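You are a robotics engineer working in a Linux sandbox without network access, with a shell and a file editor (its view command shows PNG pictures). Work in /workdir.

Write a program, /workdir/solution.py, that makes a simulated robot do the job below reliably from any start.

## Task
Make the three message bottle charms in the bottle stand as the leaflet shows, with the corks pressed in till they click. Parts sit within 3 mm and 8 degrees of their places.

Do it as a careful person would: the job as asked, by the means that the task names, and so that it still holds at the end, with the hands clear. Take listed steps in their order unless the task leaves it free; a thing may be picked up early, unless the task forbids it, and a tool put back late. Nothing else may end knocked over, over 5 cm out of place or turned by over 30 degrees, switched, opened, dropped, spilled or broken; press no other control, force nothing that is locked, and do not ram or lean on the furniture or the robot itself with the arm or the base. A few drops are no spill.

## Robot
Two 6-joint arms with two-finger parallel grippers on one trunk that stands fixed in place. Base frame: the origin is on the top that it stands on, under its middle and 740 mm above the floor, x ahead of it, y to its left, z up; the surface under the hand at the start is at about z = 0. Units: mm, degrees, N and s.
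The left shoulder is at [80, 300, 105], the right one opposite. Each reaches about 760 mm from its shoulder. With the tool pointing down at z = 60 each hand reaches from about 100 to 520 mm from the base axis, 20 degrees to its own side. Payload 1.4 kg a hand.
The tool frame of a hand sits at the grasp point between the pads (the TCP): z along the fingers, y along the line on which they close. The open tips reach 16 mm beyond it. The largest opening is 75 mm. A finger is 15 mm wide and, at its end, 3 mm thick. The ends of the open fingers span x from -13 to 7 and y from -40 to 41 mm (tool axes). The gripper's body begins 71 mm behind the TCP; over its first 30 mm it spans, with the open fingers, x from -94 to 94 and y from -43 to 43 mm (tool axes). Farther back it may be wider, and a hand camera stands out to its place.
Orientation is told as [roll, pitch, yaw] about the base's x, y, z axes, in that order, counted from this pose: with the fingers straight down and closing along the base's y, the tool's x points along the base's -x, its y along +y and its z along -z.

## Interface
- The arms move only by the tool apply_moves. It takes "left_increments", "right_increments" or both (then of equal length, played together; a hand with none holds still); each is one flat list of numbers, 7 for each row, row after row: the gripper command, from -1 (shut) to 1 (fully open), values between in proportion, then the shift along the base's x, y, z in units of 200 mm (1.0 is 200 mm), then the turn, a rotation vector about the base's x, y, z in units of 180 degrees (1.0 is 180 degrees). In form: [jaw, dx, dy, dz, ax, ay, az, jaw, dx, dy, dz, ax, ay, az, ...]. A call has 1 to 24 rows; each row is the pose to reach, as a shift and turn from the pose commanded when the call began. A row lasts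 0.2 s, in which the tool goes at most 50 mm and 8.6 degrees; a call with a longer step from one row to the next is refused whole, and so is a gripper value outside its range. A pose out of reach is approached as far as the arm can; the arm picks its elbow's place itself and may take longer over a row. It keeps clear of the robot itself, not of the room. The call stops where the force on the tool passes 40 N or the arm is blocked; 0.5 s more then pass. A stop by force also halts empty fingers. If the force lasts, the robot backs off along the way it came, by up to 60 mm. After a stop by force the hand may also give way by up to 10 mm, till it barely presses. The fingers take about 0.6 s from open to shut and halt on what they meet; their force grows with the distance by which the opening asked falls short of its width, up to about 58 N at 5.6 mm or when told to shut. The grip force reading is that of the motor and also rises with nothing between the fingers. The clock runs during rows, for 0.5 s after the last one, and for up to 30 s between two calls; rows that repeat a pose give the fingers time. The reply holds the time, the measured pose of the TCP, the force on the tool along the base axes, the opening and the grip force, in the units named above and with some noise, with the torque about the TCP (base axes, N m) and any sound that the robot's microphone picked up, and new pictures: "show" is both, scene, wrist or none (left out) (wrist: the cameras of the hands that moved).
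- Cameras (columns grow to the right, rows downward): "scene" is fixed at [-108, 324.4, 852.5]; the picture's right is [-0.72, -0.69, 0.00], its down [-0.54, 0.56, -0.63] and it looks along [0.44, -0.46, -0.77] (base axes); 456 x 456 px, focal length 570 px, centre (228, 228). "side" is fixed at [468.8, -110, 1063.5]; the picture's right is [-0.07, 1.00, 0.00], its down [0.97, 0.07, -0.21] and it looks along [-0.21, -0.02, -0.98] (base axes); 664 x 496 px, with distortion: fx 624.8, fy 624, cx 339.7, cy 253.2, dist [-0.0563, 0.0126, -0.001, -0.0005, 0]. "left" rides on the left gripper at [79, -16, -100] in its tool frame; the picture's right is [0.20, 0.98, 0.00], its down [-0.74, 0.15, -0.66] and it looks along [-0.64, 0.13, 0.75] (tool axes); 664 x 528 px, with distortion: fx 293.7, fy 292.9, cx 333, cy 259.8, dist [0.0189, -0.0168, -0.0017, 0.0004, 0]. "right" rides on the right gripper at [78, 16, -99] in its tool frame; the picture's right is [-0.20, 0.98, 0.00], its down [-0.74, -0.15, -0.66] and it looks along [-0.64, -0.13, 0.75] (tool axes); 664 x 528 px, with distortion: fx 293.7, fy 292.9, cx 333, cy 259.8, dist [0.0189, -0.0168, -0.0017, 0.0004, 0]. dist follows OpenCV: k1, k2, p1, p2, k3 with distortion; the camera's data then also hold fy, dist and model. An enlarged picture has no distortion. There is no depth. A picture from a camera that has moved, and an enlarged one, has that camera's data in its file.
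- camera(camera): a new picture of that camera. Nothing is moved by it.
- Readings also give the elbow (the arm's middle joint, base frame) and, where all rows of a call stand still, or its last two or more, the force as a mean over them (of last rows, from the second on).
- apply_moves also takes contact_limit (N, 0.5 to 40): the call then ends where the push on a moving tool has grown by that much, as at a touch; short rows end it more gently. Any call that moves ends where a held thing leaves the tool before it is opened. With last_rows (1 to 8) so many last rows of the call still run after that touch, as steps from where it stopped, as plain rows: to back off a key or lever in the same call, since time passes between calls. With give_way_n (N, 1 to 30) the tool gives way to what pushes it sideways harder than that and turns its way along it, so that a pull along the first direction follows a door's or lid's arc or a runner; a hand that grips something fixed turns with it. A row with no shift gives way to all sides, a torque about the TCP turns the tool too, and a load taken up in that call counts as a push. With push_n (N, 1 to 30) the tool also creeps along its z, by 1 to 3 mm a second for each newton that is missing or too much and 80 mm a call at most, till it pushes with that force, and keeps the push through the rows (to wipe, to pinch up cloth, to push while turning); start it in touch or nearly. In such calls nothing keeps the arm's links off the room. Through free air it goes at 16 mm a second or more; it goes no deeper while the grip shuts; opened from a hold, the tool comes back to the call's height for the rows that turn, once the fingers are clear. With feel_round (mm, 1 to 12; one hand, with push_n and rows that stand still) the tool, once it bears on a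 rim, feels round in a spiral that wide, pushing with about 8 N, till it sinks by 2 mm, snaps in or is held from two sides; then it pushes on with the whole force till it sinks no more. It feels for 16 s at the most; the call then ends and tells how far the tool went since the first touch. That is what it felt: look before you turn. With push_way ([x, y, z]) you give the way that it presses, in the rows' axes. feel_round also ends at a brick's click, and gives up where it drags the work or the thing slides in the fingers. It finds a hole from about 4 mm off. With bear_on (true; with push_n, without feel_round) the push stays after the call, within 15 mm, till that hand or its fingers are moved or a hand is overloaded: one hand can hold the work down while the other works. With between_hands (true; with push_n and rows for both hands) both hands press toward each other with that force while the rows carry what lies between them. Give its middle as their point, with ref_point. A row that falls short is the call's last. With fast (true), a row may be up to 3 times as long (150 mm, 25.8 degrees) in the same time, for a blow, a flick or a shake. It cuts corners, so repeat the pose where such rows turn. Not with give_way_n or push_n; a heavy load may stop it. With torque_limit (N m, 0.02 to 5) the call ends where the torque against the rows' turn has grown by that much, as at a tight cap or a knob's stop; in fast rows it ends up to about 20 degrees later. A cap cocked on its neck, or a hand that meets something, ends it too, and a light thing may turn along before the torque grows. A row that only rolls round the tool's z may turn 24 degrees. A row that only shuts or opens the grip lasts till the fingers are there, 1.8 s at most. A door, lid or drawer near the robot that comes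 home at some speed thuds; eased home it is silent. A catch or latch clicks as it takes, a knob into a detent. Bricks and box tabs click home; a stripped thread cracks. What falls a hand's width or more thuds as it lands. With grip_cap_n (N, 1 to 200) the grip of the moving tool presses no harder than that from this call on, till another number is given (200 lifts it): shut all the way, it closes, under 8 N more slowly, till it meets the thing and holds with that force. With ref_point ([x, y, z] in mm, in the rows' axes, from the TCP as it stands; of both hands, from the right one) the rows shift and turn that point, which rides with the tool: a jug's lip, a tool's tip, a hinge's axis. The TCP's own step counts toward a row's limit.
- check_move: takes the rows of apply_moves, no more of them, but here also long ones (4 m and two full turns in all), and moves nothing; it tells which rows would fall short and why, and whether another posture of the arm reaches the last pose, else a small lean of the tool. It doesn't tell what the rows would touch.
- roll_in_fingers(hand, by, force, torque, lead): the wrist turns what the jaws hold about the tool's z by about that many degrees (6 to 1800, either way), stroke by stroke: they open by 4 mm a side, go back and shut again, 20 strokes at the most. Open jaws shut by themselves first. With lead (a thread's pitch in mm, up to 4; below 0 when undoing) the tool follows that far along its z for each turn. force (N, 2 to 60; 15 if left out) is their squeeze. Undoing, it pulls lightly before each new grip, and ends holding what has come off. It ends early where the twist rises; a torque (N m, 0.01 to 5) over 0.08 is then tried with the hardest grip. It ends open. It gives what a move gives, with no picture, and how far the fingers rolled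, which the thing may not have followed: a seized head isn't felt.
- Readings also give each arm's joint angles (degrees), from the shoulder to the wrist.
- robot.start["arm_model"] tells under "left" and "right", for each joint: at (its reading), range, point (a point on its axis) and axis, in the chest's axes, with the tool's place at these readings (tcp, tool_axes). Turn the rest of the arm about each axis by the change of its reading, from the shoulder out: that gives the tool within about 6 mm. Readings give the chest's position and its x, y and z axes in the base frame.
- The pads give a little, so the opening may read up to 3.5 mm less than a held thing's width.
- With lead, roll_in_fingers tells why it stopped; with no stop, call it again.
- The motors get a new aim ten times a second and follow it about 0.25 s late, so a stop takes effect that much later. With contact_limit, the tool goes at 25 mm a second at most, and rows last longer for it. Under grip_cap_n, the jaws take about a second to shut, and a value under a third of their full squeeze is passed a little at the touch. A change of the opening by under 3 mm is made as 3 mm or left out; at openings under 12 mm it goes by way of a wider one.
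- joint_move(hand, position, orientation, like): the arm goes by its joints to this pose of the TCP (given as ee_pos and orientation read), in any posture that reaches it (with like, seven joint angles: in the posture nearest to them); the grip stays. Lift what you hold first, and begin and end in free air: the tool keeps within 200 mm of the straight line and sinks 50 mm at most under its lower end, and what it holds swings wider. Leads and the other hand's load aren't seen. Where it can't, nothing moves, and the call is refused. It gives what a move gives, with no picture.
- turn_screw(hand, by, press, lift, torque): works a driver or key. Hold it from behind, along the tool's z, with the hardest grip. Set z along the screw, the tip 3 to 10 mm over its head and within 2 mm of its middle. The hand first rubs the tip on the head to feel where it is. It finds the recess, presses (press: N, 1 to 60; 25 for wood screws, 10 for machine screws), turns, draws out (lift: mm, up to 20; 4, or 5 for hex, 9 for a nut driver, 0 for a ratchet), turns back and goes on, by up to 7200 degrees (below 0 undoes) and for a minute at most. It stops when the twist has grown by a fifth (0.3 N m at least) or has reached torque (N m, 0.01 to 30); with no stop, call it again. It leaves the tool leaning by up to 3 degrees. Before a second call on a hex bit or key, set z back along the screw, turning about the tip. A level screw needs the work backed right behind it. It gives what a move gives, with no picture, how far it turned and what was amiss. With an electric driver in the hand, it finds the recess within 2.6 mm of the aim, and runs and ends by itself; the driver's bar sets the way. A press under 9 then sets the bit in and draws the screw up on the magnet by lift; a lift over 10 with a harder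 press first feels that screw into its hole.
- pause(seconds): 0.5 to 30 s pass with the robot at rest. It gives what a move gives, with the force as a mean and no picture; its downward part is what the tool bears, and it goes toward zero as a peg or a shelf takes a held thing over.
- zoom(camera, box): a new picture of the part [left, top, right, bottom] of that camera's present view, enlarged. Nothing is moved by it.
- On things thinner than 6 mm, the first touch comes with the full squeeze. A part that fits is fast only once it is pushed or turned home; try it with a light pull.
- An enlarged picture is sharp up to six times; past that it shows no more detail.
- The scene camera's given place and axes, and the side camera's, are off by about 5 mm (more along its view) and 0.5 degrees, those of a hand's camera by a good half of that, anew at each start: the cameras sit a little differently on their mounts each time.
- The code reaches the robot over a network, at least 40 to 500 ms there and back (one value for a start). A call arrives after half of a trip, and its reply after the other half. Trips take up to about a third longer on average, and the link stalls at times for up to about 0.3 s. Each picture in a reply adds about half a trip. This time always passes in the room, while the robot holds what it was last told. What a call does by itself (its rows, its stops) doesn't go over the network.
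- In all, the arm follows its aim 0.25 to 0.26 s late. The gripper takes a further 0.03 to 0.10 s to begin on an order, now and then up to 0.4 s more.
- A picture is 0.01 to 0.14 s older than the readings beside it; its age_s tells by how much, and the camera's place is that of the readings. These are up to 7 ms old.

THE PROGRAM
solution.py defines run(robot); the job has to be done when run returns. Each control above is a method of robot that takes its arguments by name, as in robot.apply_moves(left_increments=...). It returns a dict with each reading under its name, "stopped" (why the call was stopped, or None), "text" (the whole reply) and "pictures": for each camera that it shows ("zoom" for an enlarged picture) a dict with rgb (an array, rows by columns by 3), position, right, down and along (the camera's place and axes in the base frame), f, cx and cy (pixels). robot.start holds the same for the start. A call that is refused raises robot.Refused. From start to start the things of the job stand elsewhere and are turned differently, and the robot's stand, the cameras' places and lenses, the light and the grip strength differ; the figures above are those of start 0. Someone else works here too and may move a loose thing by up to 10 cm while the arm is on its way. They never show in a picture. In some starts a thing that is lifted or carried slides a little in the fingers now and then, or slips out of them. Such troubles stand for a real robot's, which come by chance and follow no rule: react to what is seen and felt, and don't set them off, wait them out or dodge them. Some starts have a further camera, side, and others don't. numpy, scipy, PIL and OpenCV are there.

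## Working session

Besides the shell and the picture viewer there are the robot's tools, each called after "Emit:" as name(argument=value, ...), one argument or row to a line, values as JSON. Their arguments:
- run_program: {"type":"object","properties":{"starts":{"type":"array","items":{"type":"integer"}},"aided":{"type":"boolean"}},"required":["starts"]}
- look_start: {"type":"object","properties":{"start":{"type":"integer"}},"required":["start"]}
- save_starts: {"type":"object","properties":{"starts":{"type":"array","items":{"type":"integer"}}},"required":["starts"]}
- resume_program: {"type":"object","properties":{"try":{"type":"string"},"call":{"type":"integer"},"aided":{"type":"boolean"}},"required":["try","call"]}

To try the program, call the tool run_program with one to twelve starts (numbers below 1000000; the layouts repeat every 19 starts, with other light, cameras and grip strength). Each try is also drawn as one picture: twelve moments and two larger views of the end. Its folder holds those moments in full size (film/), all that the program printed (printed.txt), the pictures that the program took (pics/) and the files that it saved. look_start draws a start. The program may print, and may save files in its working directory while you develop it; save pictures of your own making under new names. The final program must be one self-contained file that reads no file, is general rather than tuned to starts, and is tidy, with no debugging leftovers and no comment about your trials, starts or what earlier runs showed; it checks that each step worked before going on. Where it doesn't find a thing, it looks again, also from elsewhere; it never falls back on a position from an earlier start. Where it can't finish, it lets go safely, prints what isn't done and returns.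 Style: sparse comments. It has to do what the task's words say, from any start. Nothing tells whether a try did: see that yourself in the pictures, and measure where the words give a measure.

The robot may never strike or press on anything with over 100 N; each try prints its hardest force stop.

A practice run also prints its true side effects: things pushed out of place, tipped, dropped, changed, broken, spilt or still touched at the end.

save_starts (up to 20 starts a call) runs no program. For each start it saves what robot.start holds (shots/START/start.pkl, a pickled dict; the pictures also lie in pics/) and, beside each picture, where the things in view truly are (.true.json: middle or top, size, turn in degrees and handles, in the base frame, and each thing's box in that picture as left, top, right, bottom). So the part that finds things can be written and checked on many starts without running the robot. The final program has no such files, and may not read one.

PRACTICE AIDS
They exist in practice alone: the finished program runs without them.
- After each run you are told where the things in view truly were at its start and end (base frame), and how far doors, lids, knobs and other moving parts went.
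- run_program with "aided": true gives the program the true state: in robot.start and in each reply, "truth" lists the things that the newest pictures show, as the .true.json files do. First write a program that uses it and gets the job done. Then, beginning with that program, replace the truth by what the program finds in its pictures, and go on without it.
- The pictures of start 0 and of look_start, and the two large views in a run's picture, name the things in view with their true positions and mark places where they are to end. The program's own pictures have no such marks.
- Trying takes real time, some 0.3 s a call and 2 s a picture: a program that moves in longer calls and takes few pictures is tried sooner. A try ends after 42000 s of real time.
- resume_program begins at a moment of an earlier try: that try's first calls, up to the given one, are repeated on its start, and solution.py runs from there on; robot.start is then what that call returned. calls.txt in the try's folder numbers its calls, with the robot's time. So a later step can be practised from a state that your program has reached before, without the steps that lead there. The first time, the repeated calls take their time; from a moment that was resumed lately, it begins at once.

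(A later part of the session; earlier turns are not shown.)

Emit:
run_program(
  starts=[724,725,726,727,728,729,730,731,732,733,734,735],
)

```text
start 724: the program ran to its end; ended at 830 s after 567 calls; force stops 0; side effects: none; picture: runs/068_start724/film.png
truly, at the start (base frame, mm): charm bottle middle [326.0, 74.0, 37.0], turned -165.0 degrees; pink glass pearl middle [342.0, -504.0, 15.0], turned -151.0 degrees; blue paper scroll middle [372.0, -457.0, 23.0], turned -111.0 degrees; charm bottle middle [395.0, 163.0, 37.0], turned 124.0 degrees; yellow glass pearl middle [449.0, -421.0, 15.0], turned 20.0 degrees; green paper scroll middle [463.0, -318.0, 15.0], turned 128.0 degrees; charm bottle middle [344.0, -77.0, 29.0], turned -30.0 degrees; teal glass pearl middle [441.0, -563.0, 15.0], turned -48.0 degrees; red paper scroll middle [459.0, -378.0, 23.0], turned 135.0 degrees; cork stopper middle [442.0, 5.0, 18.0], turned -48.0 degrees; cork stopper middle [527.0, 93.0, 10.0], turned 157.0 degrees; cork stopper middle [316.0, 160.0, 18.0], turned -78.0 degrees; floral fabric middle [387.0, 330.0, 24.0], its own corners [[320.0, 420.0, 5.0], [261.0, 324.0, 0.0], [400.0, 241.0, 26.0], [510.0, 243.0, 1.0]], 23% lying open; black glass pearl middle [303.0, -430.0, 18.0], turned -89.0 degrees; scroll board middle [353.0, -455.0, 9.0], turned -89.0 degrees; purple paper scroll middle [413.0, -479.0, 23.0], turned -89.0 degrees
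truly, at the end (base frame, mm): charm bottle middle [317.0, -197.0, 41.0], turned 166.0 degrees; pink glass pearl middle [317.0, -142.0, 22.0], turned -83.0 degrees; blue paper scroll middle [317.0, -140.0, 43.0], turned -48.0 degrees; charm bottle middle [317.0, -253.0, 41.0], turned 80.0 degrees; yellow glass pearl middle [317.0, -197.0, 22.0], turned 19.0 degrees; green paper scroll middle [316.0, -198.0, 43.0], turned 149.0 degrees; charm bottle middle [317.0, -141.0, 41.0], turned -37.0 degrees; teal glass pearl middle [316.0, -254.0, 22.0], turned -5.0 degrees; red paper scroll middle [318.0, -253.0, 43.0], turned 158.0 degrees; cork stopper middle [317.0, -141.0, 76.0], turned -89.0 degrees; cork stopper middle [317.0, -253.0, 76.0], turned -91.0 degrees; cork stopper middle [317.0, -197.0, 76.0], turned 90.0 degrees; black glass pearl middle [303.0, -430.0, 18.0], turned -89.0 degrees; bottle stand middle [317.0, -197.0, 11.0], turned -90.0 degrees; floral fabric middle [387.0, 330.0, 24.0], its own corners [[320.0, 420.0, 5.0], [261.0, 324.0, 0.0], [400.0, 241.0, 26.0], [510.0, 243.0, 1.0]], 23% lying open

start 725: the program ran to its end; ended at 723 s after 549 calls; force stops 0; side effects: none; picture: runs/068_start725/film.png
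truly, at the start (base frame, mm): charm bottle middle [406.0, 96.0, 37.0], turned 16.0 degrees; pink glass pearl middle [311.0, -494.0, 15.0], turned 169.0 degrees; blue paper scroll middle [334.0, -604.0, 23.0], turned -9.0 degrees; charm bottle middle [303.0, -101.0, 37.0], turned 3.0 degrees; yellow glass pearl middle [417.0, -532.0, 15.0], turned -23.0 degrees; green paper scroll middle [409.0, -405.0, 23.0], turned -129.0 degrees; charm bottle middle [375.0, 143.0, 29.0], turned 99.0 degrees; teal glass pearl middle [293.0, -405.0, 15.0], turned 140.0 degrees; red paper scroll middle [400.0, -469.0, 23.0], turned -69.0 degrees; cork stopper middle [252.0, -97.0, 18.0], turned 3.0 degrees; cork stopper middle [454.0, 86.0, 10.0], turned 45.0 degrees; cork stopper middle [323.0, 118.0, 18.0], turned -52.0 degrees; floral fabric middle [337.0, 280.0, 24.0], its own corners [[270.0, 370.0, 5.0], [211.0, 274.0, 0.0], [350.0, 191.0, 26.0], [460.0, 193.0, 1.0]], 23% lying open; bottle charm leaflet middle [578.0, -278.0, 133.0], turned -91.0 degrees; bottle stand middle [267.0, -247.0, 11.0], turned -90.0 degrees; purple paper scroll middle [373.0, -537.0, 23.0], turned -82.0 degrees
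truly, at the end (base frame, mm): charm bottle middle [267.0, -247.0, 41.0], turned -47.0 degrees; pink glass pearl middle [266.0, -192.0, 22.0], turned -123.0 degrees; blue paper scroll middle [268.0, -191.0, 43.0], turned 65.0 degrees; charm bottle middle [267.0, -191.0, 41.0], turned -8.0 degrees; yellow glass pearl middle [267.0, -247.0, 22.0], turned -84.0 degrees; green paper scroll middle [267.0, -248.0, 43.0], turned -100.0 degrees; charm bottle middle [267.0, -303.0, 41.0], turned 10.0 degrees; teal glass pearl middle [266.0, -304.0, 22.0], turned 162.0 degrees; red paper scroll middle [268.0, -303.0, 43.0], turned -37.0 degrees; cork stopper middle [267.0, -191.0, 76.0], turned -89.0 degrees; cork stopper middle [267.0, -303.0, 76.0], turned -93.0 degrees; cork stopper middle [267.0, -247.0, 76.0], turned 87.0 degrees; floral fabric middle [337.0, 280.0, 24.0], its own corners [[270.0, 370.0, 5.0], [211.0, 274.0, 0.0], [350.0, 191.0, 26.0], [460.0, 193.0, 1.0]], 23% lying open; bottle stand middle [267.0, -247.0, 11.0], turned -90.0 degrees

start 726: the program ran to its end; ended at 820 s after 558 calls; force stops 0; side effects: none; picture: runs/068_start726/film.png
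truly, at the start (base frame, mm): charm bottle middle [366.0, 124.0, 37.0], turned -101.0 degrees; pink glass pearl middle [349.0, -505.0, 15.0], turned -120.0 degrees; blue paper scroll middle [340.0, -400.0, 23.0], turned 4.0 degrees; charm bottle middle [313.0, 160.0, 37.0], turned 76.0 degrees; yellow glass pearl middle [450.0, -580.0, 15.0], turned -68.0 degrees; green paper scroll middle [323.0, -571.0, 23.0], turned 61.0 degrees; charm bottle middle [294.0, -38.0, 37.0], turned 78.0 degrees; teal glass pearl middle [467.0, -378.0, 15.0], turned 174.0 degrees; red paper scroll middle [361.0, -360.0, 23.0], turned -134.0 degrees; cork stopper middle [347.0, 32.0, 18.0], turned -150.0 degrees; cork stopper middle [470.0, 86.0, 18.0], turned -86.0 degrees; cork stopper middle [475.0, -8.0, 18.0], turned -70.0 degrees; floral fabric middle [387.0, 330.0, 24.0], its own corners [[320.0, 420.0, 5.0], [261.0, 324.0, 0.0], [400.0, 241.0, 26.0], [510.0, 243.0, 1.0]], 23% lying open; bottle stand middle [317.0, -197.0, 11.0], turned -90.0 degrees; black glass pearl middle [310.0, -445.0, 18.0], turned -99.0 degrees; scroll board middle [356.0, -477.0, 9.0], turned -99.0 degrees
truly, at the end (base frame, mm): charm bottle middle [317.0, -198.0, 41.0], turned -138.0 degrees; pink glass pearl middle [317.0, -141.0, 22.0], turned -44.0 degrees; blue paper scroll middle [318.0, -140.0, 43.0], turned 63.0 degrees; charm bottle middle [318.0, -254.0, 41.0], turned 34.0 degrees; yellow glass pearl middle [318.0, -197.0, 22.0], turned -119.0 degrees; green paper scroll middle [318.0, -198.0, 43.0], turned 131.0 degrees; charm bottle middle [317.0, -141.0, 41.0], turned -17.0 degrees; teal glass pearl middle [317.0, -255.0, 22.0], turned 133.0 degrees; red paper scroll middle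 [319.0, -253.0, 43.0], turned -103.0 degrees; cork stopper middle [317.0, -141.0, 76.0], turned 91.0 degrees; cork stopper middle [318.0, -254.0, 76.0], turned -89.0 degrees; cork stopper middle [317.0, -198.0, 76.0], turned -92.0 degrees; floral fabric middle [387.0, 330.0, 24.0], its own corners [[320.0, 420.0, 5.0], [261.0, 324.0, 0.0], [400.0, 241.0, 26.0], [510.0, 243.0, 1.0]], 23% lying open; bottle stand middle [317.0, -197.0, 11.0], turned -90.0 degrees; black glass pearl middle [310.0, -445.0, 18.0], turned -99.0 degrees

start 727: the program ran to its end; ended at 820 s after 604 calls; force stops 0; side effects: none; picture: runs/068_start727/film.png
truly, at the start (base frame, mm): charm bottle middle [240.0, -113.0, 37.0], turned 86.0 degrees; pink glass pearl middle [395.0, -498.0, 15.0], turned 166.0 degrees; blue paper scroll middle [377.0, -558.0, 23.0], turned -45.0 degrees; charm bottle middle [396.0, 0.0, 10.0], turned 86.0 degrees; yellow glass pearl middle [325.0, -677.0, 15.0], turned 142.0 degrees; green paper scroll middle [247.0, -417.0, 15.0], turned 69.0 degrees; charm bottle middle [349.0, -51.0, 37.0], turned 87.0 degrees; red paper scroll middle [393.0, -615.0, 23.0], turned 12.0 degrees; cork stopper middle [239.0, 119.0, 10.0], turned -96.0 degrees; cork stopper middle [268.0, -153.0, 18.0], turned 166.0 degrees; cork stopper middle [335.0, 2.0, 18.0], turned -62.0 degrees; black glass pearl middle [222.0, -535.0, 18.0], turned -90.0 degrees; scroll board middle [272.0, -560.0, 9.0], turned -90.0 degrees; floral fabric middle [287.0, 230.0, 24.0], its own corners [[220.0, 320.0, 5.0], [161.0, 224.0, 0.0], [300.0, 141.0, 26.0], [410.0, 143.0, 1.0]], 23% lying open; purple paper scroll middle [332.0, -584.0, 23.0], turned -90.0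 degrees; bottle stand middle [217.0, -297.0, 11.0], turned -90.0 degrees
truly, at the end (base frame, mm): charm bottle middle [218.0, -241.0, 41.0], turned 55.0 degrees; pink glass pearl middle [216.0, -241.0, 22.0], turned -142.0 degrees; blue paper scroll middle [218.0, -241.0, 43.0], turned 3.0 degrees; charm bottle middle [217.0, -353.0, 41.0], turned 74.0 degrees; green paper scroll middle [216.0, -297.0, 43.0], turned 92.0 degrees; charm bottle middle [217.0, -297.0, 41.0], turned 18.0 degrees; red paper scroll middle [216.0, -354.0, 43.0], turned 23.0 degrees; cork stopper middle [217.0, -353.0, 76.0], turned -88.0 degrees; cork stopper middle [218.0, -241.0, 76.0], turned -90.0 degrees; cork stopper middle [217.0, -297.0, 76.0], turned -89.0 degrees; floral fabric middle [287.0, 230.0, 24.0], its own corners [[220.0, 320.0, 5.0], [161.0, 224.0, 0.0], [300.0, 141.0, 26.0], [410.0, 143.0, 1.0]], 23% lying open; bottle stand middle [217.0, -297.0, 11.0], turned -90.0 degrees; bottle charm leaflet middle [522.0, -180.0, 133.0], turned -91.0 degrees

start 728: the program ran to its end; ended at 1658 s after 1151 calls; force stops 0; side effects: none; picture: runs/068_start728/film.png
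truly, at the start (base frame, mm): charm bottle middle [387.0, 68.0, 37.0], turned 126.0 degrees; pink glass pearl middle [372.0, -318.0, 7.0], turned 53.0 degrees; blue paper scroll middle [264.0, -578.0, 23.0], turned -159.0 degrees; charm bottle middle [231.0, -76.0, 37.0], turned 50.0 degrees; yellow glass pearl middle [363.0, -383.0, 15.0], turned -80.0 degrees; green paper scroll middle [346.0, -479.0, 23.0], turned -160.0 degrees; charm bottle middle [265.0, -27.0, 37.0], turned -180.0 degrees; teal glass pearl middle [224.0, -361.0, 15.0], turned -153.0 degrees; red paper scroll middle [242.0, -501.0, 23.0], turned -178.0 degrees; cork stopper middle [302.0, 146.0, 18.0], turned -93.0 degrees; cork stopper middle [350.0, 202.0, 10.0], turned 87.0 degrees; cork stopper middle [257.0, 140.0, 18.0], turned -161.0 degrees; bottle charm leaflet middle [528.0, -257.0, 133.0], turned -91.0 degrees; floral fabric middle [287.0, 330.0, 24.0], its own corners [[220.0, 420.0, 5.0], [161.0, 324.0, 0.0], [300.0, 241.0, 26.0], [410.0, 243.0, 1.0]], 23% lying open; purple paper scroll middle [317.0, -492.0, 23.0], turned -91.0 degrees; bottle stand middle [217.0, -197.0, 11.0], turned -90.0 degrees
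truly, at the end (base frame, mm): charm bottle middle [217.0, -253.0, 41.0], turned 49.0 degrees; pink glass pearl middle [217.0, -141.0, 22.0], turned 171.0 degrees; blue paper scroll middle [217.0, -139.0, 43.0], turned -54.0 degrees; charm bottle middle [217.0, -140.0, 41.0], turned 42.0 degrees; yellow glass pearl middle [216.0, -196.0, 22.0], turned -20.0 degrees; green paper scroll middle [218.0, -197.0, 43.0], turned -98.0 degrees; charm bottle middle [217.0, -197.0, 41.0], turned 144.0 degrees; teal glass pearl middle [218.0, -253.0, 22.0], turned -146.0 degrees; red paper scroll middle [216.0, -254.0, 43.0], turned -135.0 degrees; cork stopper middle [217.0, -197.0, 76.0], turned -90.0 degrees; cork stopper middle [217.0, -140.0, 76.0], turned -89.0 degrees; cork stopper middle [217.0, -253.0, 76.0], turned -93.0 degrees; floral fabric middle [287.0, 330.0, 24.0], its own corners [[220.0, 420.0, 5.0], [161.0, 324.0, 0.0], [300.0, 241.0, 26.0], [410.0, 243.0, 1.0]], 23% lying open; bottle stand middle [217.0, -197.0, 11.0], turned -90.0 degrees; black glass pearl middle [208.0, -439.0, 18.0], turned -91.0 degrees; bottle charm leaflet middle [528.0, -257.0, 133.0], turned -91.0 degrees
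Mishap: the cork does not show where it was.
Mishap: the cork is not in the stand.
Mishap: no loose cork was found.
Mishap: no loose cork was found.
Mishap: no loose cork was found.
Mishap: no loose cork was found.
Mishap: no loose cork was found.
Not done: the middle charm lacks its cork.

start 729: the program ran to its end; ended at 868 s after 595 calls; force stops 0; side effects: none; picture: runs/068_start729/film.png
truly, at the start (base frame, mm): charm bottle middle [382.0, 68.0, 37.0], turned 52.0 degrees; pink glass pearl middle [448.0, -476.0, 15.0], turned 162.0 degrees; blue paper scroll middle [447.0, -569.0, 23.0], turned 73.0 degrees; charm bottle middle [348.0, 167.0, 37.0], turned 72.0 degrees; yellow glass pearl middle [355.0, -550.0, 15.0], turned -16.0 degrees; green paper scroll middle [351.0, -379.0, 23.0], turned 158.0 degrees; charm bottle middle [405.0, 175.0, 37.0], turned 161.0 degrees; teal glass pearl middle [450.0, -422.0, 15.0], turned 24.0 degrees; red paper scroll middle [302.0, -540.0, 23.0], turned 156.0 degrees; cork stopper middle [472.0, -11.0, 18.0], turned -131.0 degrees; cork stopper middle [468.0, 203.0, 14.0], turned 66.0 degrees; cork stopper middle [482.0, 84.0, 18.0], turned -129.0 degrees; floral fabric middle [387.0, 330.0, 24.0], its own corners [[320.0, 420.0, 5.0], [261.0, 324.0, 0.0], [400.0, 241.0, 26.0], [510.0, 243.0, 1.0]], 23% lying open; black glass pearl middle [313.0, -425.0, 18.0], turned -93.0 degrees; scroll board middle [361.0, -453.0, 9.0], turned -93.0 degrees; purple paper scroll middle [419.0, -481.0, 23.0], turned -93.0 degrees
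truly, at the end (base frame, mm): charm bottle middle [317.0, -141.0, 41.0], turned 40.0 degrees; pink glass pearl middle [318.0, -141.0, 22.0], turned -159.0 degrees; blue paper scroll middle [316.0, -141.0, 43.0], turned 141.0 degrees; charm bottle middle [317.0, -197.0, 41.0], turned 32.0 degrees; yellow glass pearl middle [318.0, -198.0, 22.0], turned 44.0 degrees; green paper scroll middle [317.0, -197.0, 43.0], turned -166.0 degrees; charm bottle middle [317.0, -253.0, 41.0], turned 117.0 degrees; teal glass pearl middle [317.0, -254.0, 22.0], turned 48.0 degrees; red paper scroll middle [317.0, -252.0, 43.0], turned -103.0 degrees; cork stopper middle [317.0, -197.0, 76.0], turned 90.0 degrees; cork stopper middle [317.0, -141.0, 76.0], turned 89.0 degrees; cork stopper middle [317.0, -253.0, 76.0], turned -91.0 degrees; bottle stand middle [317.0, -197.0, 11.0], turned -90.0 degrees; floral fabric middle [387.0, 330.0, 24.0], its own corners [[320.0, 420.0, 5.0], [261.0, 324.0, 0.0], [400.0, 241.0, 26.0], [510.0, 243.0, 1.0]], 23% lying open

start 730: the program ran to its end; ended at 844 s after 576 calls; force stops 0; side effects: none; picture: runs/068_start730/film.png
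truly, at the start (base frame, mm): charm bottle middle [368.0, 173.0, 37.0], turned 60.0 degrees; pink glass pearl middle [464.0, -457.0, 15.0], turned -78.0 degrees; blue paper scroll middle [450.0, -416.0, 23.0], turned -54.0 degrees; charm bottle middle [532.0, 105.0, 10.0], turned 84.0 degrees; yellow glass pearl middle [442.0, -319.0, 7.0], turned -149.0 degrees; green paper scroll middle [499.0, -581.0, 15.0], turned -15.0 degrees; charm bottle middle [353.0, 33.0, 37.0], turned 103.0 degrees; teal glass pearl middle [486.0, -370.0, 15.0], turned -55.0 degrees; red paper scroll middle [446.0, -362.0, 23.0], turned 32.0 degrees; cork stopper middle [370.0, -37.0, 18.0], turned 35.0 degrees; cork stopper middle [478.0, 21.0, 18.0], turned 164.0 degrees; cork stopper middle [316.0, -43.0, 18.0], turned -93.0 degrees; floral fabric middle [387.0, 330.0, 24.0], its own corners [[320.0, 420.0, 5.0], [261.0, 324.0, 0.0], [400.0, 241.0, 26.0], [510.0, 243.0, 1.0]], 23% lying open; bottle stand middle [317.0, -197.0, 11.0], turned -90.0 degrees; black glass pearl middle [307.0, -427.0, 18.0], turned -90.0 degrees; scroll board middle [357.0, -452.0, 9.0], turned -90.0 degrees
truly, at the end (base frame, mm): charm bottle middle [317.0, -197.0, 41.0], turned 25.0 degrees; pink glass pearl middle [316.0, -140.0, 22.0], turned 73.0 degrees; blue paper scroll middle [318.0, -141.0, 43.0], turned -4.0 degrees; charm bottle middle [317.0, -253.0, 41.0], turned -177.0 degrees; yellow glass pearl middle [317.0, -197.0, 22.0], turned 151.0 degrees; green paper scroll middle [318.0, -197.0, 43.0], turned 48.0 degrees; charm bottle middle [317.0, -141.0, 41.0], turned 87.0 degrees; teal glass pearl middle [317.0, -254.0, 22.0], turned 81.0 degrees; red paper scroll middle [316.0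, -252.0, 43.0], turned 49.0 degrees; cork stopper middle [317.0, -197.0, 76.0], turned 91.0 degrees; cork stopper middle [317.0, -253.0, 76.0], turned 90.0 degrees; cork stopper middle [317.0, -141.0, 76.0], turned -92.0 degrees; floral fabric middle [387.0, 330.0, 24.0], its own corners [[320.0, 420.0, 5.0], [261.0, 324.0, 0.0], [400.0, 241.0, 26.0], [510.0, 243.0, 1.0]], 23% lying open; black glass pearl middle [307.0, -427.0, 18.0], turned -90.0 degrees; bottle stand middle [317.0, -197.0, 11.0], turned -90.0 degrees

start 731: the program ran to its end; ended at 888 s after 645 calls; force stops 0; side effects: none; picture: runs/068_start731/film.png
truly, at the start (base frame, mm): charm bottle middle [317.0, -175.0, 29.0], turned -131.0 degrees; pink glass pearl middle [376.0, -594.0, 15.0], turned 17.0 degrees; blue paper scroll middle [388.0, -671.0, 23.0], turned 153.0 degrees; charm bottle middle [375.0, -175.0, 29.0], turned 145.0 degrees; yellow glass pearl middle [312.0, -672.0, 15.0], turned 18.0 degrees; green paper scroll middle [271.0, -663.0, 23.0], turned 152.0 degrees; charm bottle middle [246.0, 91.0, 37.0], turned 58.0 degrees; teal glass pearl middle [297.0, -615.0, 15.0], turned -122.0 degrees; red paper scroll middle [295.0, -461.0, 23.0], turned 12.0 degrees; cork stopper middle [345.0, 12.0, 18.0], turned -64.0 degrees; cork stopper middle [341.0, -59.0, 18.0], turned 138.0 degrees; cork stopper middle [238.0, 37.0, 18.0], turned 96.0 degrees; bottle charm leaflet middle [527.0, -297.0, 133.0], turned -90.0 degrees; floral fabric middle [287.0, 230.0, 24.0], its own corners [[220.0, 320.0, 5.0], [161.0, 224.0, 0.0], [300.0, 141.0, 26.0], [410.0, 143.0, 1.0]], 23% lying open; bottle stand middle [217.0, -297.0, 11.0], turned -90.0 degrees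; scroll board middle [274.0, -557.0, 9.0], turned -90.0 degrees
truly, at the end (base frame, mm): charm bottle middle [217.0, -241.0, 41.0], turned -144.0 degrees; pink glass pearl middle [216.0, -242.0, 22.0], turned -4.0 degrees; blue paper scroll middle [217.0, -240.0, 43.0], turned -164.0 degrees; charm bottle middle [217.0, -297.0, 41.0], turned 115.0 degrees; yellow glass pearl middle [217.0, -297.0, 22.0], turned -33.0 degrees; green paper scroll middle [217.0, -298.0, 43.0], turned -163.0 degrees; charm bottle middle [217.0, -353.0, 41.0], turned -53.0 degrees; teal glass pearl middle [218.0, -353.0, 22.0], turned -140.0 degrees; red paper scroll middle [217.0, -354.0, 43.0], turned 16.0 degrees; cork stopper middle [217.0, -297.0, 76.0], turned 87.0 degrees; cork stopper middle [217.0, -241.0, 76.0], turned 92.0 degrees; cork stopper middle [217.0, -353.0, 76.0], turned -90.0 degrees; floral fabric middle [287.0, 230.0, 24.0], its own corners [[220.0, 320.0, 5.0], [161.0, 224.0, 0.0], [300.0, 141.0, 26.0], [410.0, 143.0, 1.0]], 23% lying open; bottle stand middle [217.0, -297.0, 11.0], turned -90.0 degrees; bottle charm leaflet middle [527.0, -297.0, 133.0], turned -90.0 degrees
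Mishap: no room to take the cork.

start 732: the program ran to its end; ended at 1062 s after 623 calls; force stops 0; side effects: none; picture: runs/068_start732/film.png
truly, at the start (base frame, mm): charm bottle middle [454.0, -75.0, 22.0], turned 78.0 degrees; pink glass pearl middle [399.0, -593.0, 15.0], turned 53.0 degrees; blue paper scroll middle [316.0, -445.0, 23.0], turned -24.0 degrees; charm bottle middle [471.0, -46.0, 10.0], turned 79.0 degrees; yellow glass pearl middle [316.0, -485.0, 15.0], turned 151.0 degrees; green paper scroll middle [447.0, -674.0, 15.0], turned 30.0 degrees; charm bottle middle [321.0, 33.0, 37.0], turned 167.0 degrees; teal glass pearl middle [268.0, -447.0, 15.0], turned -84.0 degrees; red paper scroll middle [309.0, -569.0, 23.0], turned 143.0 degrees; cork stopper middle [465.0, -197.0, 10.0], turned 137.0 degrees; cork stopper middle [419.0, -13.0, 18.0], turned -53.0 degrees; cork stopper middle [263.0, -139.0, 18.0], turned 26.0 degrees; black glass pearl middle [257.0, -527.0, 18.0], turned -90.0 degrees; floral fabric middle [337.0, 230.0, 24.0], its own corners [[270.0, 320.0, 5.0], [211.0, 224.0, 0.0], [350.0, 141.0, 26.0], [460.0, 143.0, 1.0]], 23% lying open; scroll board middle [307.0, -552.0, 9.0], turned -90.0 degrees; purple paper scroll middle [367.0, -577.0, 23.0], turned -90.0 degrees
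truly, at the end (base frame, mm): charm bottle middle [267.0, -297.0, 41.0], turned 142.0 degrees; pink glass pearl middle [266.0, -241.0, 22.0], turned 68.0 degrees; blue paper scroll middle [268.0, -241.0, 43.0], turned 24.0 degrees; charm bottle middle [268.0, -353.0, 41.0], turned 24.0 degrees; yellow glass pearl middle [268.0, -297.0, 22.0], turned -172.0 degrees; green paper scroll middle [266.0, -297.0, 43.0], turned 57.0 degrees; charm bottle middle [267.0, -241.0, 41.0], turned 128.0 degrees; teal glass pearl middle [267.0, -354.0, 22.0], turned -75.0 degrees; red paper scroll middle [268.0, -352.0, 43.0], turned 163.0 degrees; cork stopper middle [267.0, -297.0, 76.0], turned 90.0 degrees; cork stopper middle [268.0, -353.0, 76.0], turned -92.0 degrees; cork stopper middle [267.0, -241.0, 76.0], turned -91.0 degrees; bottle stand middle [267.0, -297.0, 11.0], turned -90.0 degrees; floral fabric middle [337.0, 230.0, 24.0], its own corners [[270.0, 320.0, 5.0], [211.0, 224.0, 0.0], [350.0, 141.0, 26.0], [460.0, 143.0, 1.0]], 23% lying open; bottle charm leaflet middle [576.0, -284.0, 133.0], turned -89.0 degrees

start 733: the program ran to its end; ended at 912 s after 568 calls; force stops 0; side effects: none; picture: runs/068_start733/film.png
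truly, at the start (base frame, mm): charm bottle middle [296.0, -5.0, 37.0], turned 36.0 degrees; pink glass pearl middle [444.0, -646.0, 7.0], turned 110.0 degrees; blue paper scroll middle [410.0, -665.0, 23.0], turned -50.0 degrees; charm bottle middle [306.0, 77.0, 37.0], turned 47.0 degrees; yellow glass pearl middle [305.0, -559.0, 15.0], turned 144.0 degrees; green paper scroll middle [450.0, -518.0, 15.0], turned 24.0 degrees; charm bottle middle [383.0, 91.0, 29.0], turned 73.0 degrees; teal glass pearl middle [338.0, -583.0, 15.0], turned -23.0 degrees; red paper scroll middle [383.0, -434.0, 23.0], turned -78.0 degrees; cork stopper middle [368.0, -151.0, 18.0], turned -15.0 degrees; cork stopper middle [458.0, -146.0, 11.0], turned -27.0 degrees; cork stopper middle [255.0, -143.0, 18.0], turned 89.0 degrees; floral fabric middle [337.0, 230.0, 24.0], its own corners [[270.0, 320.0, 5.0], [211.0, 224.0, 0.0], [350.0, 141.0, 26.0], [460.0, 143.0, 1.0]], 23% lying open; black glass pearl middle [257.0, -527.0, 18.0], turned -90.0 degrees; scroll board middle [307.0, -552.0, 9.0], turned -90.0 degrees; purple paper scroll middle [367.0, -577.0, 23.0], turned -90.0 degrees
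truly, at the end (base frame, mm): charm bottle middle [267.0, -240.0, 41.0], turned 5.0 degrees; pink glass pearl middle [267.0, -240.0, 22.0], turned 121.0 degrees; blue paper scroll middle [268.0, -241.0, 43.0], turned 4.0 degrees; charm bottle middle [268.0, -297.0, 41.0], turned -11.0 degrees; yellow glass pearl middle [266.0, -297.0, 22.0], turned -163.0 degrees; green paper scroll middle [269.0, -296.0, 43.0], turned 69.0 degrees; charm bottle middle [267.0, -352.0, 41.0], turned 35.0 degrees; teal glass pearl middle [266.0, -353.0, 22.0], turned -36.0 degrees; red paper scroll middle [268.0, -353.0, 43.0], turned -72.0 degrees; cork stopper middle [268.0, -297.0, 76.0], turned 88.0 degrees; cork stopper middle [267.0, -352.0, 76.0], turned -90.0 degrees; cork stopper middle [267.0, -240.0, 76.0], turned 90.0 degrees; bottle stand middle [267.0, -297.0, 11.0], turned -90.0 degrees; floral fabric middle [337.0, 230.0, 24.0], its own corners [[270.0, 320.0, 5.0], [211.0, 224.0, 0.0], [350.0, 141.0, 26.0], [460.0, 143.0, 1.0]], 23% lying open

start 734: the program ran to its end; ended at 878 s after 567 calls; force stops 0; side effects: none; picture: runs/068_start734/film.png
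truly, at the start (base frame, mm): charm bottle middle [522.0, 102.0, 10.0], turned 86.0 degrees; pink glass pearl middle [352.0, -471.0, 15.0], turned -132.0 degrees; blue paper scroll middle [331.0, -385.0, 23.0], turned 23.0 degrees; charm bottle middle [433.0, -44.0, 37.0], turned -27.0 degrees; yellow glass pearl middle [493.0, -501.0, 7.0], turned -91.0 degrees; green paper scroll middle [337.0, -347.0, 23.0], turned -164.0 degrees; charm bottle middle [325.0, -50.0, 37.0], turned -59.0 degrees; teal glass pearl middle [418.0, -553.0, 15.0], turned 109.0 degrees; red paper scroll middle [435.0, -473.0, 23.0], turned -140.0 degrees; cork stopper middle [418.0, 179.0, 18.0], turned -114.0 degrees; cork stopper middle [355.0, 144.0, 18.0], turned -53.0 degrees; cork stopper middle [462.0, 77.0, 18.0], turned -99.0 degrees; floral fabric middle [387.0, 330.0, 24.0], its own corners [[320.0, 420.0, 5.0], [261.0, 324.0, 0.0], [400.0, 241.0, 26.0], [510.0, 243.0, 1.0]], 23% lying open; black glass pearl middle [299.0, -419.0, 18.0], turned -91.0 degrees; scroll board middle [348.0, -444.0, 9.0], turned -91.0 degrees; purple paper scroll middle [408.0, -470.0, 23.0], turned -91.0 degrees
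truly, at the end (base frame, mm): charm bottle middle [317.0, -253.0, 41.0], turned 22.0 degrees; pink glass pearl middle [317.0, -143.0, 22.0], turned -50.0 degrees; blue paper scroll middle [318.0, -140.0, 43.0], turned 72.0 degrees; charm bottle middle [317.0, -197.0, 41.0], turned -41.0 degrees; yellow glass pearl middle [317.0, -196.0, 22.0], turned -53.0 degrees; green paper scroll middle [318.0, -197.0, 43.0], turned -143.0 degrees; charm bottle middle [317.0, -141.0, 41.0], turned -75.0 degrees; teal glass pearl middle [316.0, -253.0, 22.0], turned -154.0 degrees; red paper scroll middle [317.0, -253.0, 43.0], turned -105.0 degrees; cork stopper middle [317.0, -253.0, 76.0], turned 92.0 degrees; cork stopper middle [317.0, -197.0, 76.0], turned 91.0 degrees; cork stopper middle [317.0, -141.0, 76.0], turned 89.0 degrees; black glass pearl middle [299.0, -419.0, 18.0], turned -91.0 degrees; bottle stand middle [317.0, -197.0, 11.0], turned -90.0 degrees; floral fabric middle [387.0, 330.0, 24.0], its own corners [[320.0, 420.0, 5.0], [261.0, 324.0, 0.0], [400.0, 241.0, 26.0], [510.0, 243.0, 1.0]], 23% lying open; scroll board middle [348.0, -444.0, 9.0], turned -91.0 degrees

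start 735: the program ran to its end; ended at 974 s after 651 calls; force stops 0; side effects: none; picture: runs/068_start735/film.png
truly, at the start (base frame, mm): charm bottle middle [420.0, -13.0, 10.0], turned 89.0 degrees; pink glass pearl middle [223.0, -369.0, 7.0], turned -2.0 degrees; blue paper scroll middle [271.0, -566.0, 23.0], turned 58.0 degrees; charm bottle middle [382.0, 181.0, 10.0], turned 179.0 degrees; yellow glass pearl middle [288.0, -461.0, 15.0], turned 153.0 degrees; green paper scroll middle [225.0, -415.0, 23.0], turned 165.0 degrees; charm bottle middle [262.0, 120.0, 37.0], turned -113.0 degrees; red paper scroll middle [237.0, -494.0, 23.0], turned -18.0 degrees; cork stopper middle [402.0, 86.0, 10.0], turned -101.0 degrees; cork stopper middle [466.0, -57.0, 10.0], turned 8.0 degrees; cork stopper middle [209.0, 125.0, 18.0], turned 39.0 degrees; bottle charm leaflet middle [521.0, -321.0, 133.0], turned -91.0 degrees; floral fabric middle [288.0, 280.0, 22.0], its own corners [[221.0, 370.0, 5.0], [161.0, 274.0, 0.0], [300.0, 191.0, 24.0], [410.0, 196.0, 1.0]], 23% lying open; bottle stand middle [217.0, -247.0, 11.0], turned -90.0 degrees; purple paper scroll middle [317.0, -527.0, 23.0], turned -90.0 degrees; scroll board middle [257.0, -502.0, 9.0], turned -90.0 degrees
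truly, at the end (base frame, mm): charm bottle middle [217.0, -247.0, 41.0], turned -179.0 degrees; pink glass pearl middle [217.0, -190.0, 22.0], turned 125.0 degrees; charm bottle middle [218.0, -303.0, 41.0], turned 122.0 degrees; yellow glass pearl middle [217.0, -246.0, 22.0], turned -113.0 degrees; green paper scroll middle [218.0, -247.0, 43.0], turned 172.0 degrees; charm bottle middle [218.0, -191.0, 41.0], turned -172.0 degrees; cork stopper middle [218.0, -303.0, 76.0], turned -90.0 degrees; cork stopper middle [218.0, -191.0, 76.0], turned -89.0 degrees; cork stopper middle [217.0, -247.0, 76.0], turned -92.0 degrees; floral fabric middle [288.0, 280.0, 22.0], its own corners [[221.0, 370.0, 5.0], [161.0, 274.0, 0.0], [300.0, 190.0, 23.0], [411.0, 196.0, 2.0]], 23% lying open; bottle stand middle [217.0, -247.0, 11.0], turned -90.0 degrees; bottle charm leaflet middle [521.0, -321.0, 133.0], turned -91.0 degrees
```

```bash
cd /workdir && ls runs/068_start728 | head -20 && cat runs/068_start728/printed.txt && cat top.py && cat ps.py && ls runs/068_start728/pics | wc -l
```

```text
calls.txt
film
film.png
pics
printed.txt
solution.py
Mishap: the cork does not show where it was.
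Mishap: the cork is not in the stand.
Mishap: no loose cork was found.
Mishap: no loose cork was found.
Mishap: no loose cork was found.
Mishap: no loose cork was found.
Mishap: no loose cork was found.
Not done: the middle charm lacks its cork.
"""top.py run standx standy: zoom pictures of a final-build run that look down into the stand's bottles."""
import sys, glob, json, cv2, numpy as np
run, sx, sy = sys.argv[1], float(sys.argv[2]), float(sys.argv[3])
ims = []
for j in sorted(glob.glob(f'runs/{run}/pics/*zoom*.json')):
    d = json.load(open(j)); eye = np.array(d['position'])
    im = cv2.imread(j[:-4] + 'png'); h, w = im.shape[:2]
    ray = np.array(d['along']) + np.array(d['right']) * (w / 2 - d['cx']) / d['f'] + np.array(d['down']) * (h / 2 - d['cy']) / d['f']
    ray /= np.linalg.norm(ray)
    hit = eye + ray * (70 - eye[2]) / ray[2]
    slot = int(round((sy + 56 - hit[1]) / 56))
    if ray[2] < -0.985 and abs(hit[0] - sx) < 35 and 0 <= slot <= 2:
        s = min(h, w); im = im[(h - s) // 2:(h + s) // 2, (w - s) // 2:(w + s) // 2]
        im = cv2.resize(im, (200, 200), interpolation=cv2.INTER_AREA)
        cv2.putText(im, '%s slot %d' % (j.split('/')[-1][:3], slot), (3, 14), 0, 0.5, (0, 255, 255), 1)
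        ims.append(im)
while len(ims) % 6: ims.append(ims[0] * 0)
cv2.imwrite('v/a.png', np.vstack([np.hstack(ims[k:k + 6]) for k in range(0, len(ims), 6)]))
print(len(ims))
"""ps.py run cols width from to: the pictures of a final-build run as one sheet."""
import sys, glob, cv2, numpy as np
run, cols, w, a, b = sys.argv[1], *map(int, sys.argv[2:6])
ims = []
for f in sorted(glob.glob(f'runs/{run}/pics/*.png')):
    n = int(f.split('/')[-1].split('_')[0])
    if a <= n <= b:
        im = cv2.imread(f); s = min(w / im.shape[1], w * 0.8 / im.shape[0])
        im = cv2.resize(im, None, fx=s, fy=s, interpolation=cv2.INTER_AREA)
        c = np.zeros((int(w * 0.8) + 1, w, 3), np.uint8); c[:im.shape[0], :im.shape[1]] = im
        cv2.putText(c, f.split('/')[-1][:-4], (3, 14), 0, 0.5, (0, 255, 255), 1)
        ims.append(c)
while len(ims) % cols: ims.append(ims[0] * 0)
cv2.imwrite('v/a.png', np.vstack([np.hstack(ims[k:k + cols]) for k in range(0, len(ims), cols)]))
1036
```

```bash
cd /workdir && cat src/i_job.py src/w_run.py
```

```text
# ---------------------------------------------------------------- handling parts

SQUEEZE = {"bottle": 35, "pearl": 14, "scroll": 10, "cork": 25}
IN_GRIP, ON_TOP = (10, 15, 20, 24), (12, 20, 26, 30, 30)
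NUDGES = np.vstack([np.zeros((2, 3)), 1.5 * bearing(np.array([0.0, 120, 240]))])


class Hands(Planner):
    """Takes parts, carries them and puts them in."""

    def grip(self, arm, part, hold):
        """Goes over a part, looks once more and takes hold of it; gives the picture from above it."""
        in_part = inv(part.T) @ hold.tool
        self.park(self.other(arm))
        arm.set_opening(hold.opening)
        self.travel(arm, arm.joints_for(above(hold.tool, HOVER)))
        wide = self.look(arm)
        if self.clear_view(wide.eye, part.place) > 2:
            if not self.follow_up(part, self.zoom(arm, wide, (part.place, part.reach + 12))):
                raise Trouble(f"the {part} does not show where it was")
            self.seat(part)
        self.scan(arm, wide, part.place, 130)
        tool = part.T @ in_part
        if self.room_for(arm, arm.joints_for(tool), hold.opening, [part])[0] < 0:
            raise Trouble(f"no room to take the {part}")
        arm.approach(*[above(tool, by) for by in (26, 14, 6, 0)])
        for _ in range(2):
            if norm(arm.short_of(tool)) > 1.6:
                arm.approach(tool)
        arm.set_opening(0, grip_cap_n=SQUEEZE[part.kind])
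        grasp = as_held(part, inv(arm.tool) @ part.T)
        if not 2 * part.radius - 4 < arm.opening < part.width(grasp) + 2:
            raise Trouble(f"the fingers missed the {part}")
        arm.held, arm.taken, arm.grasp = part, grasp, grasp
        return wide

    def lift(self, arm, part, hold):
        """Picks a part up; tells whether it came without the fabric."""
        before = self.grip(arm, part, hold)
        arm.rise(above(arm.tool, HOVER))
        if self.cloth.distance(part.place[None])[0] > part.reach + 60:
            return True
        arm.approach(before.T @ inv(arm.lens))
        before.hide(move(part.T, part.points()), 3.0)
        return not cloth_moved(before, self.look(arm), part.place)

    def measure(self, arm, slot=None):
        """Looks at the held part, and at the bottle that it is meant for."""
        part, bottle = arm.held, self.installed.get(("bottle", slot))
        if not arm.holds():
            raise Trouble(f"the {part} has left the fingers")
        balls = [(move(arm.tool, arm.grasp[:3, 3]), part.reach + 14)]
        if bottle is not None:
            balls.append((self.mouth(part.kind, slot), 16))
        view = self.zoom(arm, self.look(arm), *balls)
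        self.gauge(arm, view)
        if part.kind == "cork" and slot is not None:
            arm.grasp = arm.grasp @ inv(part.T) @ part.eyelet(view)[0]
        if bottle is not None:
            view.hide(move(part.T, part.points()), 2.0)
            if self.follow_up(bottle, view, 2):
                self.seat(bottle)

    def carry(self, arm, target, slot=None):
        """Brings the held part over a target, as measured there; gives the hold for it, if there is one."""
        moved, stand_sure = False, slot is None
        for _ in range(7):
            if "stand" in self.astray and not stand_sure:
                self.seek_stand(arm)
                stand_sure = True
            aim = target()
            hold = None if aim is None else self.putting(arm, arm.held, arm.grasp, aim)
            if hold is None:
                break
            far, turned = gap(above(hold.tool, HOVER), arm.tool)
            if moved and far < 12 and turned < 9:
                return hold
            stops = self.way(arm, arm.joints_for(above(hold.tool, HOVER)))
            if stops is None:
                self.tried.append(hold.tool)
                continue
            arm.swing(stops)
            moved = True
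            try:
                self.measure(arm, slot)
            except Trouble:
                if slot is not None or not arm.holds():
                    raise
        return None

    def let_go(self, arm, opening):
        part, tool = arm.held, arm.tool
        part.T, part.P, part.view = tool @ arm.grasp, spread(1.0, 2.0), None
        arm.set_opening(opening)
        arm.held = None
        arm.rise(above(tool, HOVER))

    def set_down(self, arm, planned=None):
        """Puts the held part down as planned, or else wherever the grasp allows; tells whether it stayed so."""
        part = arm.held
        part.T = arm.tool @ arm.grasp
        level = unit(part.axis * (1, 1, 0) + 1e-3 * EX)
        for target in (planned, self.put_aside(part), self.put_aside(part, level),
                       self.put_aside(part, part.axis, (0, 5, 10))):
            hold = self.carry(arm, lambda: target)
            if hold is not None:
                return self.lower(arm, hold)
        return self.lower(arm, self.straight_down(arm))

    def shed(self, arm, pick):
        """Raises a part till the fabric that hangs on it slips off, and lays it down close by without a turn."""
        part = arm.held
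        back = pick._replace(tool=part.T @ inv(arm.grasp))
        hold = self.putting(arm, part, arm.grasp, self.close_by(part, arm.grasp, 24, 8))
        arm.rise(above(back.tool, 92))
        return self.lower(arm, hold or back)

    def lower(self, arm, hold):
        part = arm.held
        arm.approach(*[above(hold.tool, by) for by in (20, 9, 4)])
        arm.line(hold.tool, 3.0)
        self.let_go(arm, hold.opening)
        stayed = self.follow_up(part, self.zoom(arm, self.look(arm), (part.place, part.reach + 12)))
        if stayed:
            self.seat(part)
        return stayed

    def straight_down(self, arm):
        """The lowest hold right under the hand in which nothing is touched."""
        part, opening = arm.held, arm.opening + 8
        tools = shift(np.outer(np.arange(0, 400, 2.0), -EZ)) @ arm.tool
        room = np.minimum(self.room_for(arm, arm.joints_for(tools), opening, [part]),
                          self.distance(move(tools @ arm.grasp, part.points()), [part]).min(1))
        return Hold(0.0, tools[np.argmin(np.r_[room[1:] > 0.5, False])], opening, 0.0)

    def insert(self, arm, slot):
        """Brings the held part home and lets go of it."""
        part = arm.held

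        def target():
            return self.in_stand(part, arm.grasp, slot, measured=True)

        def home():
            """The tool's pose at the end, and how deep the part is in by then."""
            if target() is None:
                raise Trouble(f"the {part} has slid in the fingers")
            place = target().poses[0, :3, 3]
            return pose(heading_kept, place) @ inv(arm.grasp), (self.mouth(part.kind, slot) - place)[2] + part.depth(EZ)

        hold = self.carry(arm, target, slot)
        if hold is None:
            raise Trouble(f"the {part} sits badly in the fingers")
        heading_kept = (hold.tool @ arm.grasp)[:3, :3]
        self.tried.append(hold.tool)
        for aside in NUDGES:
            tool, depth = home()
            arm.approach(*[shift(EZ * (max(depth, 0) + by)) @ tool for by in (18, 11)])
            self.measure(arm, slot)
            tool, depth = home()
            tool = shift(aside) @ tool
            if norm(arm.short_of(tool)[:2]) > 12:
                raise Trouble(f"the {part} is not over its place any more")
            for _ in range(3):
                arm.approach(*[shift(EZ * (max(depth, 0) + by)) @ tool for by in (6, 2.5)])
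                if norm(arm.short_of(tool)[:2]) < 0.6:
                    break
            inside = shift(EZ * max(depth - 7, 0)) @ tool
            stopped = arm.line(inside, 2.5)
            if not stopped and arm.short_of(inside)[2] < -2.6:
                stopped = arm.wiggle(inside)
            if not stopped and arm.short_of(inside)[2] > -3.2:
                break
        else:
            raise Trouble(f"the {part} does not go in")
        if part.kind == "cork":
            arm.set_opening(0, grip_cap_n=200)
            self.press(arm, IN_GRIP)
        else:
            arm.line(tool, 2.5)
        self.let_go(arm, hold.opening)

    @staticmethod
    def press(arm, forces):
        """Presses ever harder till the cork clicks, and takes the push off again."""
        for newtons in forces:
            if not arm.snapped:
                arm.push(newtons)
        arm.ease_off()

    def press_on_top(self, arm, cork, slot):
        """Presses a cork that stands loose in its bottle with the fingertips, one on each side of the eyelet."""
        wide = self.look(arm)
        cork.T = pose(along_axis(EZ, cork.T[:3, :3]), self.mouth("cork", slot) + EZ * (SEATED["cork"] + 1))
        if not self.follow_up(cork, self.zoom(arm, wide, (cork.place, cork.reach + 12))):
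            raise Trouble("the cork does not stand in its bottle")
        top = self.mouth("cork", slot) + EZ * (SEATED["cork"] + 7)
        tool = pose(along_axis(-EZ, arm.tool[:3, :3]), top) @ shift(-16 * EZ)
        arm.set_opening(10)
        arm.approach(*[shift(EZ * by) @ tool for by in (22, 14, 9, 1)])
        self.press(arm, ON_TOP)
        arm.rise(above(tool, HOVER))

    def free_hands(self):
        """After a mishap: brings both hands into free air and empties them."""
        for arm in self.arms.values():
            if arm.held is not None and not arm.holds():
                arm.held.T = arm.tool @ arm.grasp
                self.forget(arm.held)
                arm.held = None
            if arm.held is None and arm.jaw == -1:
                arm.set_opening(arm.opening + 9)
            if arm.tool[2, 3] < 105 and self.room_for(arm, arm.q, arm.opening, [arm.held])[0] < 25:
                arm.rise(above(arm.tool, min(HOVER, 120 - arm.tool[2, 3])))
            if arm.held is not None:
                self.set_down(arm)


# ---------------------------------------------------------------- the job

ORDER = {"bottle": [None] * 3, "pearl": PEARLS, "scroll": SCROLLS, "cork": [None] * 3}
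SLOTS = ("left", "middle", "right")


class Job(Hands):
    """Makes the charms in the leaflet's order, and checks each step."""

    def __init__(self, robot):
        super().__init__(robot)
        self.aligned = set()

    def peer(self, slot):
        """An enlarged picture from straight above a place in the stand."""
        for hand in ("right", "right", "left", "left"):
            arm, hole = self.arms[hand], self.mouth("bottle", slot)
            wide = self.look_at(arm, hole + EZ * 48, 185)
            if wide is not None and "stand" in self.astray:
                self.seek_stand(arm)
            elif wide is not None and angle(wide.eye - hole, EZ) < 12 and norm(self.mouth("bottle", slot) - hole) < 8:
                return self.zoom(arm, wide, (hole + EZ * 48, 22))
        raise Trouble("no view into the stand")

    def confirm(self, part, slot):
        """Looks whether a part is in its place, and notes it as done if so."""
        def suppose(height):
            part.T = pose(along_axis(EZ, part.T[:3, :3]), self.mouth(part.kind, slot) + EZ * height)
            part.P = spread(1.0, 1.5)

        suppose(SEATED[part.kind])
        view, inner = self.peer(slot), part.kind in ("pearl", "scroll")
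        suppose(SEATED[part.kind])
        if inner:
            there = part.shows_inside(view)
        else:
            there = self.follow_up(part, view) and norm((part.place - self.mouth(part.kind, slot))[:2]) < 2
        if there:
            self.seat(part)
            part.home, self.installed[part.kind, slot] = slot, part
            return
        if inner:
            # It may have caught on the rim.
            suppose(part.depth(EZ))
            part.view = view
            self.inspect(part)
        else:
            self.forget(part)
        raise Trouble(f"the {part} is not in the stand")

    def fetch(self, kind, slot):
        """A loose part for a slot, freshly measured, or None."""
        look = ORDER[kind][slot] or kind

        def loose():
            return [part for part in self.parts if part.look == look and part.home is None]

        def effort(part):
            away = norm(part.place - self.mouth(kind, slot))
            return -999 if away < 25 else away - 300 * part.axis[2] + 900 * part.tries

        for _ in range(4):
            if look in self.last_seen or all(part.tries for part in loose()):
                self.survey([look], self.last_seen.pop(look, self.mouth(kind, slot)))
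            self.weed()
            if not loose():
                break
            part = min(loose(), key=effort)
            if self.inspect(part):
                part.tries += 1
                return part
        return None

    def install(self, kind, slot):
        part, failures = self.fetch(kind, slot), len(self.tried)
        if part is None and kind in ("bottle", "cork"):
            raise Trouble(f"no loose {kind} was found")
        if part is None:
            # It may have dropped into its bottle.
            self.parts.append(new_part(ORDER[kind][slot]))
            return self.confirm(self.parts[-1], slot)
        for _ in range(6):
            plan = self.plan(part, slot)
            if plan is None:
                raise Trouble(f"no way to take the {part}")
            arm = plan.arm
            self.tried.append(plan.pick.tool)
            alone = self.lift(arm, part, plan.pick)
            if alone and plan.target is None:
                break
            stayed = self.set_down(arm, plan.target) if alone else self.shed(arm, plan.pick)
            if not stayed and not self.inspect(part):
                raise Trouble(f"the {part} did not stay where it was set down")
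        else:
            raise Trouble(f"the {part} did not get to the stand")
        arm.snapped = False
        try:
            self.insert(arm, slot)
        except Trouble:
            if arm.held is None or arm.holds() or norm((arm.tool[:3, 3] - self.mouth(kind, slot))[:2]) > 30:
                raise
            self.let_go(arm, 2 * part.radius + 8)
        if kind == "cork" and not arm.snapped:
            self.press_on_top(arm, part, slot)
            if not arm.snapped:
                raise Trouble("the cork did not click")
        self.confirm(part, slot)
        del self.tried[failures:]

    def align(self, slot):
        """Sees to it that a finished charm stands upright, with its eyelet facing the front."""
        cork = self.installed["cork", slot]
        for _ in range(4):
            view = self.peer(slot)
            foot = move(self.estimate.place("stand"), (HOLES[slot], 0, STAND_FLOOR))
            if not self.follow_up(cork, view):
                axis = unit(cork.slide(view, [cork.T], 12)[1][0] - foot)
                cork.T = pose(along_axis(axis, cork.T[:3, :3]), foot + axis * norm(cork.place - foot))
                if not self.follow_up(cork, view):
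                    raise Trouble("a cork does not show in the stand")
            cork.T = cork.eyelet(view)[0]
            askew = wrap(heading(cork.T[:3, 0]) - self.estimate["stand"][2], 180)
            lean = np.degrees(np.cross(EZ, unit(cork.place - foot)))
            if abs(askew) < 4 and norm(lean) < 2:
                return self.aligned.add(slot)
            self.twist(cork, -askew, shift(foot) @ pose(rot(-lean)) @ shift(-foot))

    def twist(self, cork, degrees, righting):
        """Takes a charm by its cork, turns it about its axis and rights it."""
        arm, tools = self.arms["right"], cork.T @ pose(SPINS) @ inv(pose(DOWN, EZ * 13))
        for share in (1.0, 0.5, 0.25):
            spin = pose(turn(EZ, degrees * share))
            free = self.room_for(arm, arm.joints_for(righting @ cork.T @ spin @ inv(cork.T) @ tools), 34, [cork]) > 2
            for _, hold in self.holds(arm, tools[free], np.zeros(free.sum()), [34, 28], [cork]):
                self.grip(arm, cork, hold)
                arm.line(righting @ arm.tool @ arm.grasp @ spin @ inv(arm.grasp), 8.0)
                return self.let_go(arm, hold.opening)
        raise Trouble("no way to turn the charm")

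    def attempt(self, step, *arguments):
        try:
            self.free_hands()
            step(*arguments)
        except (Trouble, self.robot.Refused, ValueError, IndexError, cv2.error) as trouble:
            print(f"Mishap: {trouble}.")

    def work(self):
        self.map_room()
        self.survey(COUNTS)
        before = None
        for kind in ORDER:
            for slot in [0, 1, 2] * 6:
                if (kind, slot) not in self.installed and (before is None or (before, slot) in self.installed):
                    self.attempt(self.install, kind, slot)
            before = kind
        for slot in [0, 1, 2] * 2:
            if ("cork", slot) in self.installed and slot not in self.aligned:
                self.attempt(self.align, slot)

    def finish(self):
        for arm in list(self.arms.values()) * 2:
            self.attempt(self.park, arm)
        for slot, name in enumerate(SLOTS):
            undone = [kind for kind in ORDER if (kind, slot) not in self.installed]
            if undone:
                print(f"Not done: the {name} charm lacks its {', '.join(undone)}.")
            elif slot not in self.aligned:
                print(f"Not done: the {name} charm was not seen upright with its eyelet to the front.")


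def run(robot):
    job = Job(robot)
    job.attempt(job.work)
    job.finish()
```

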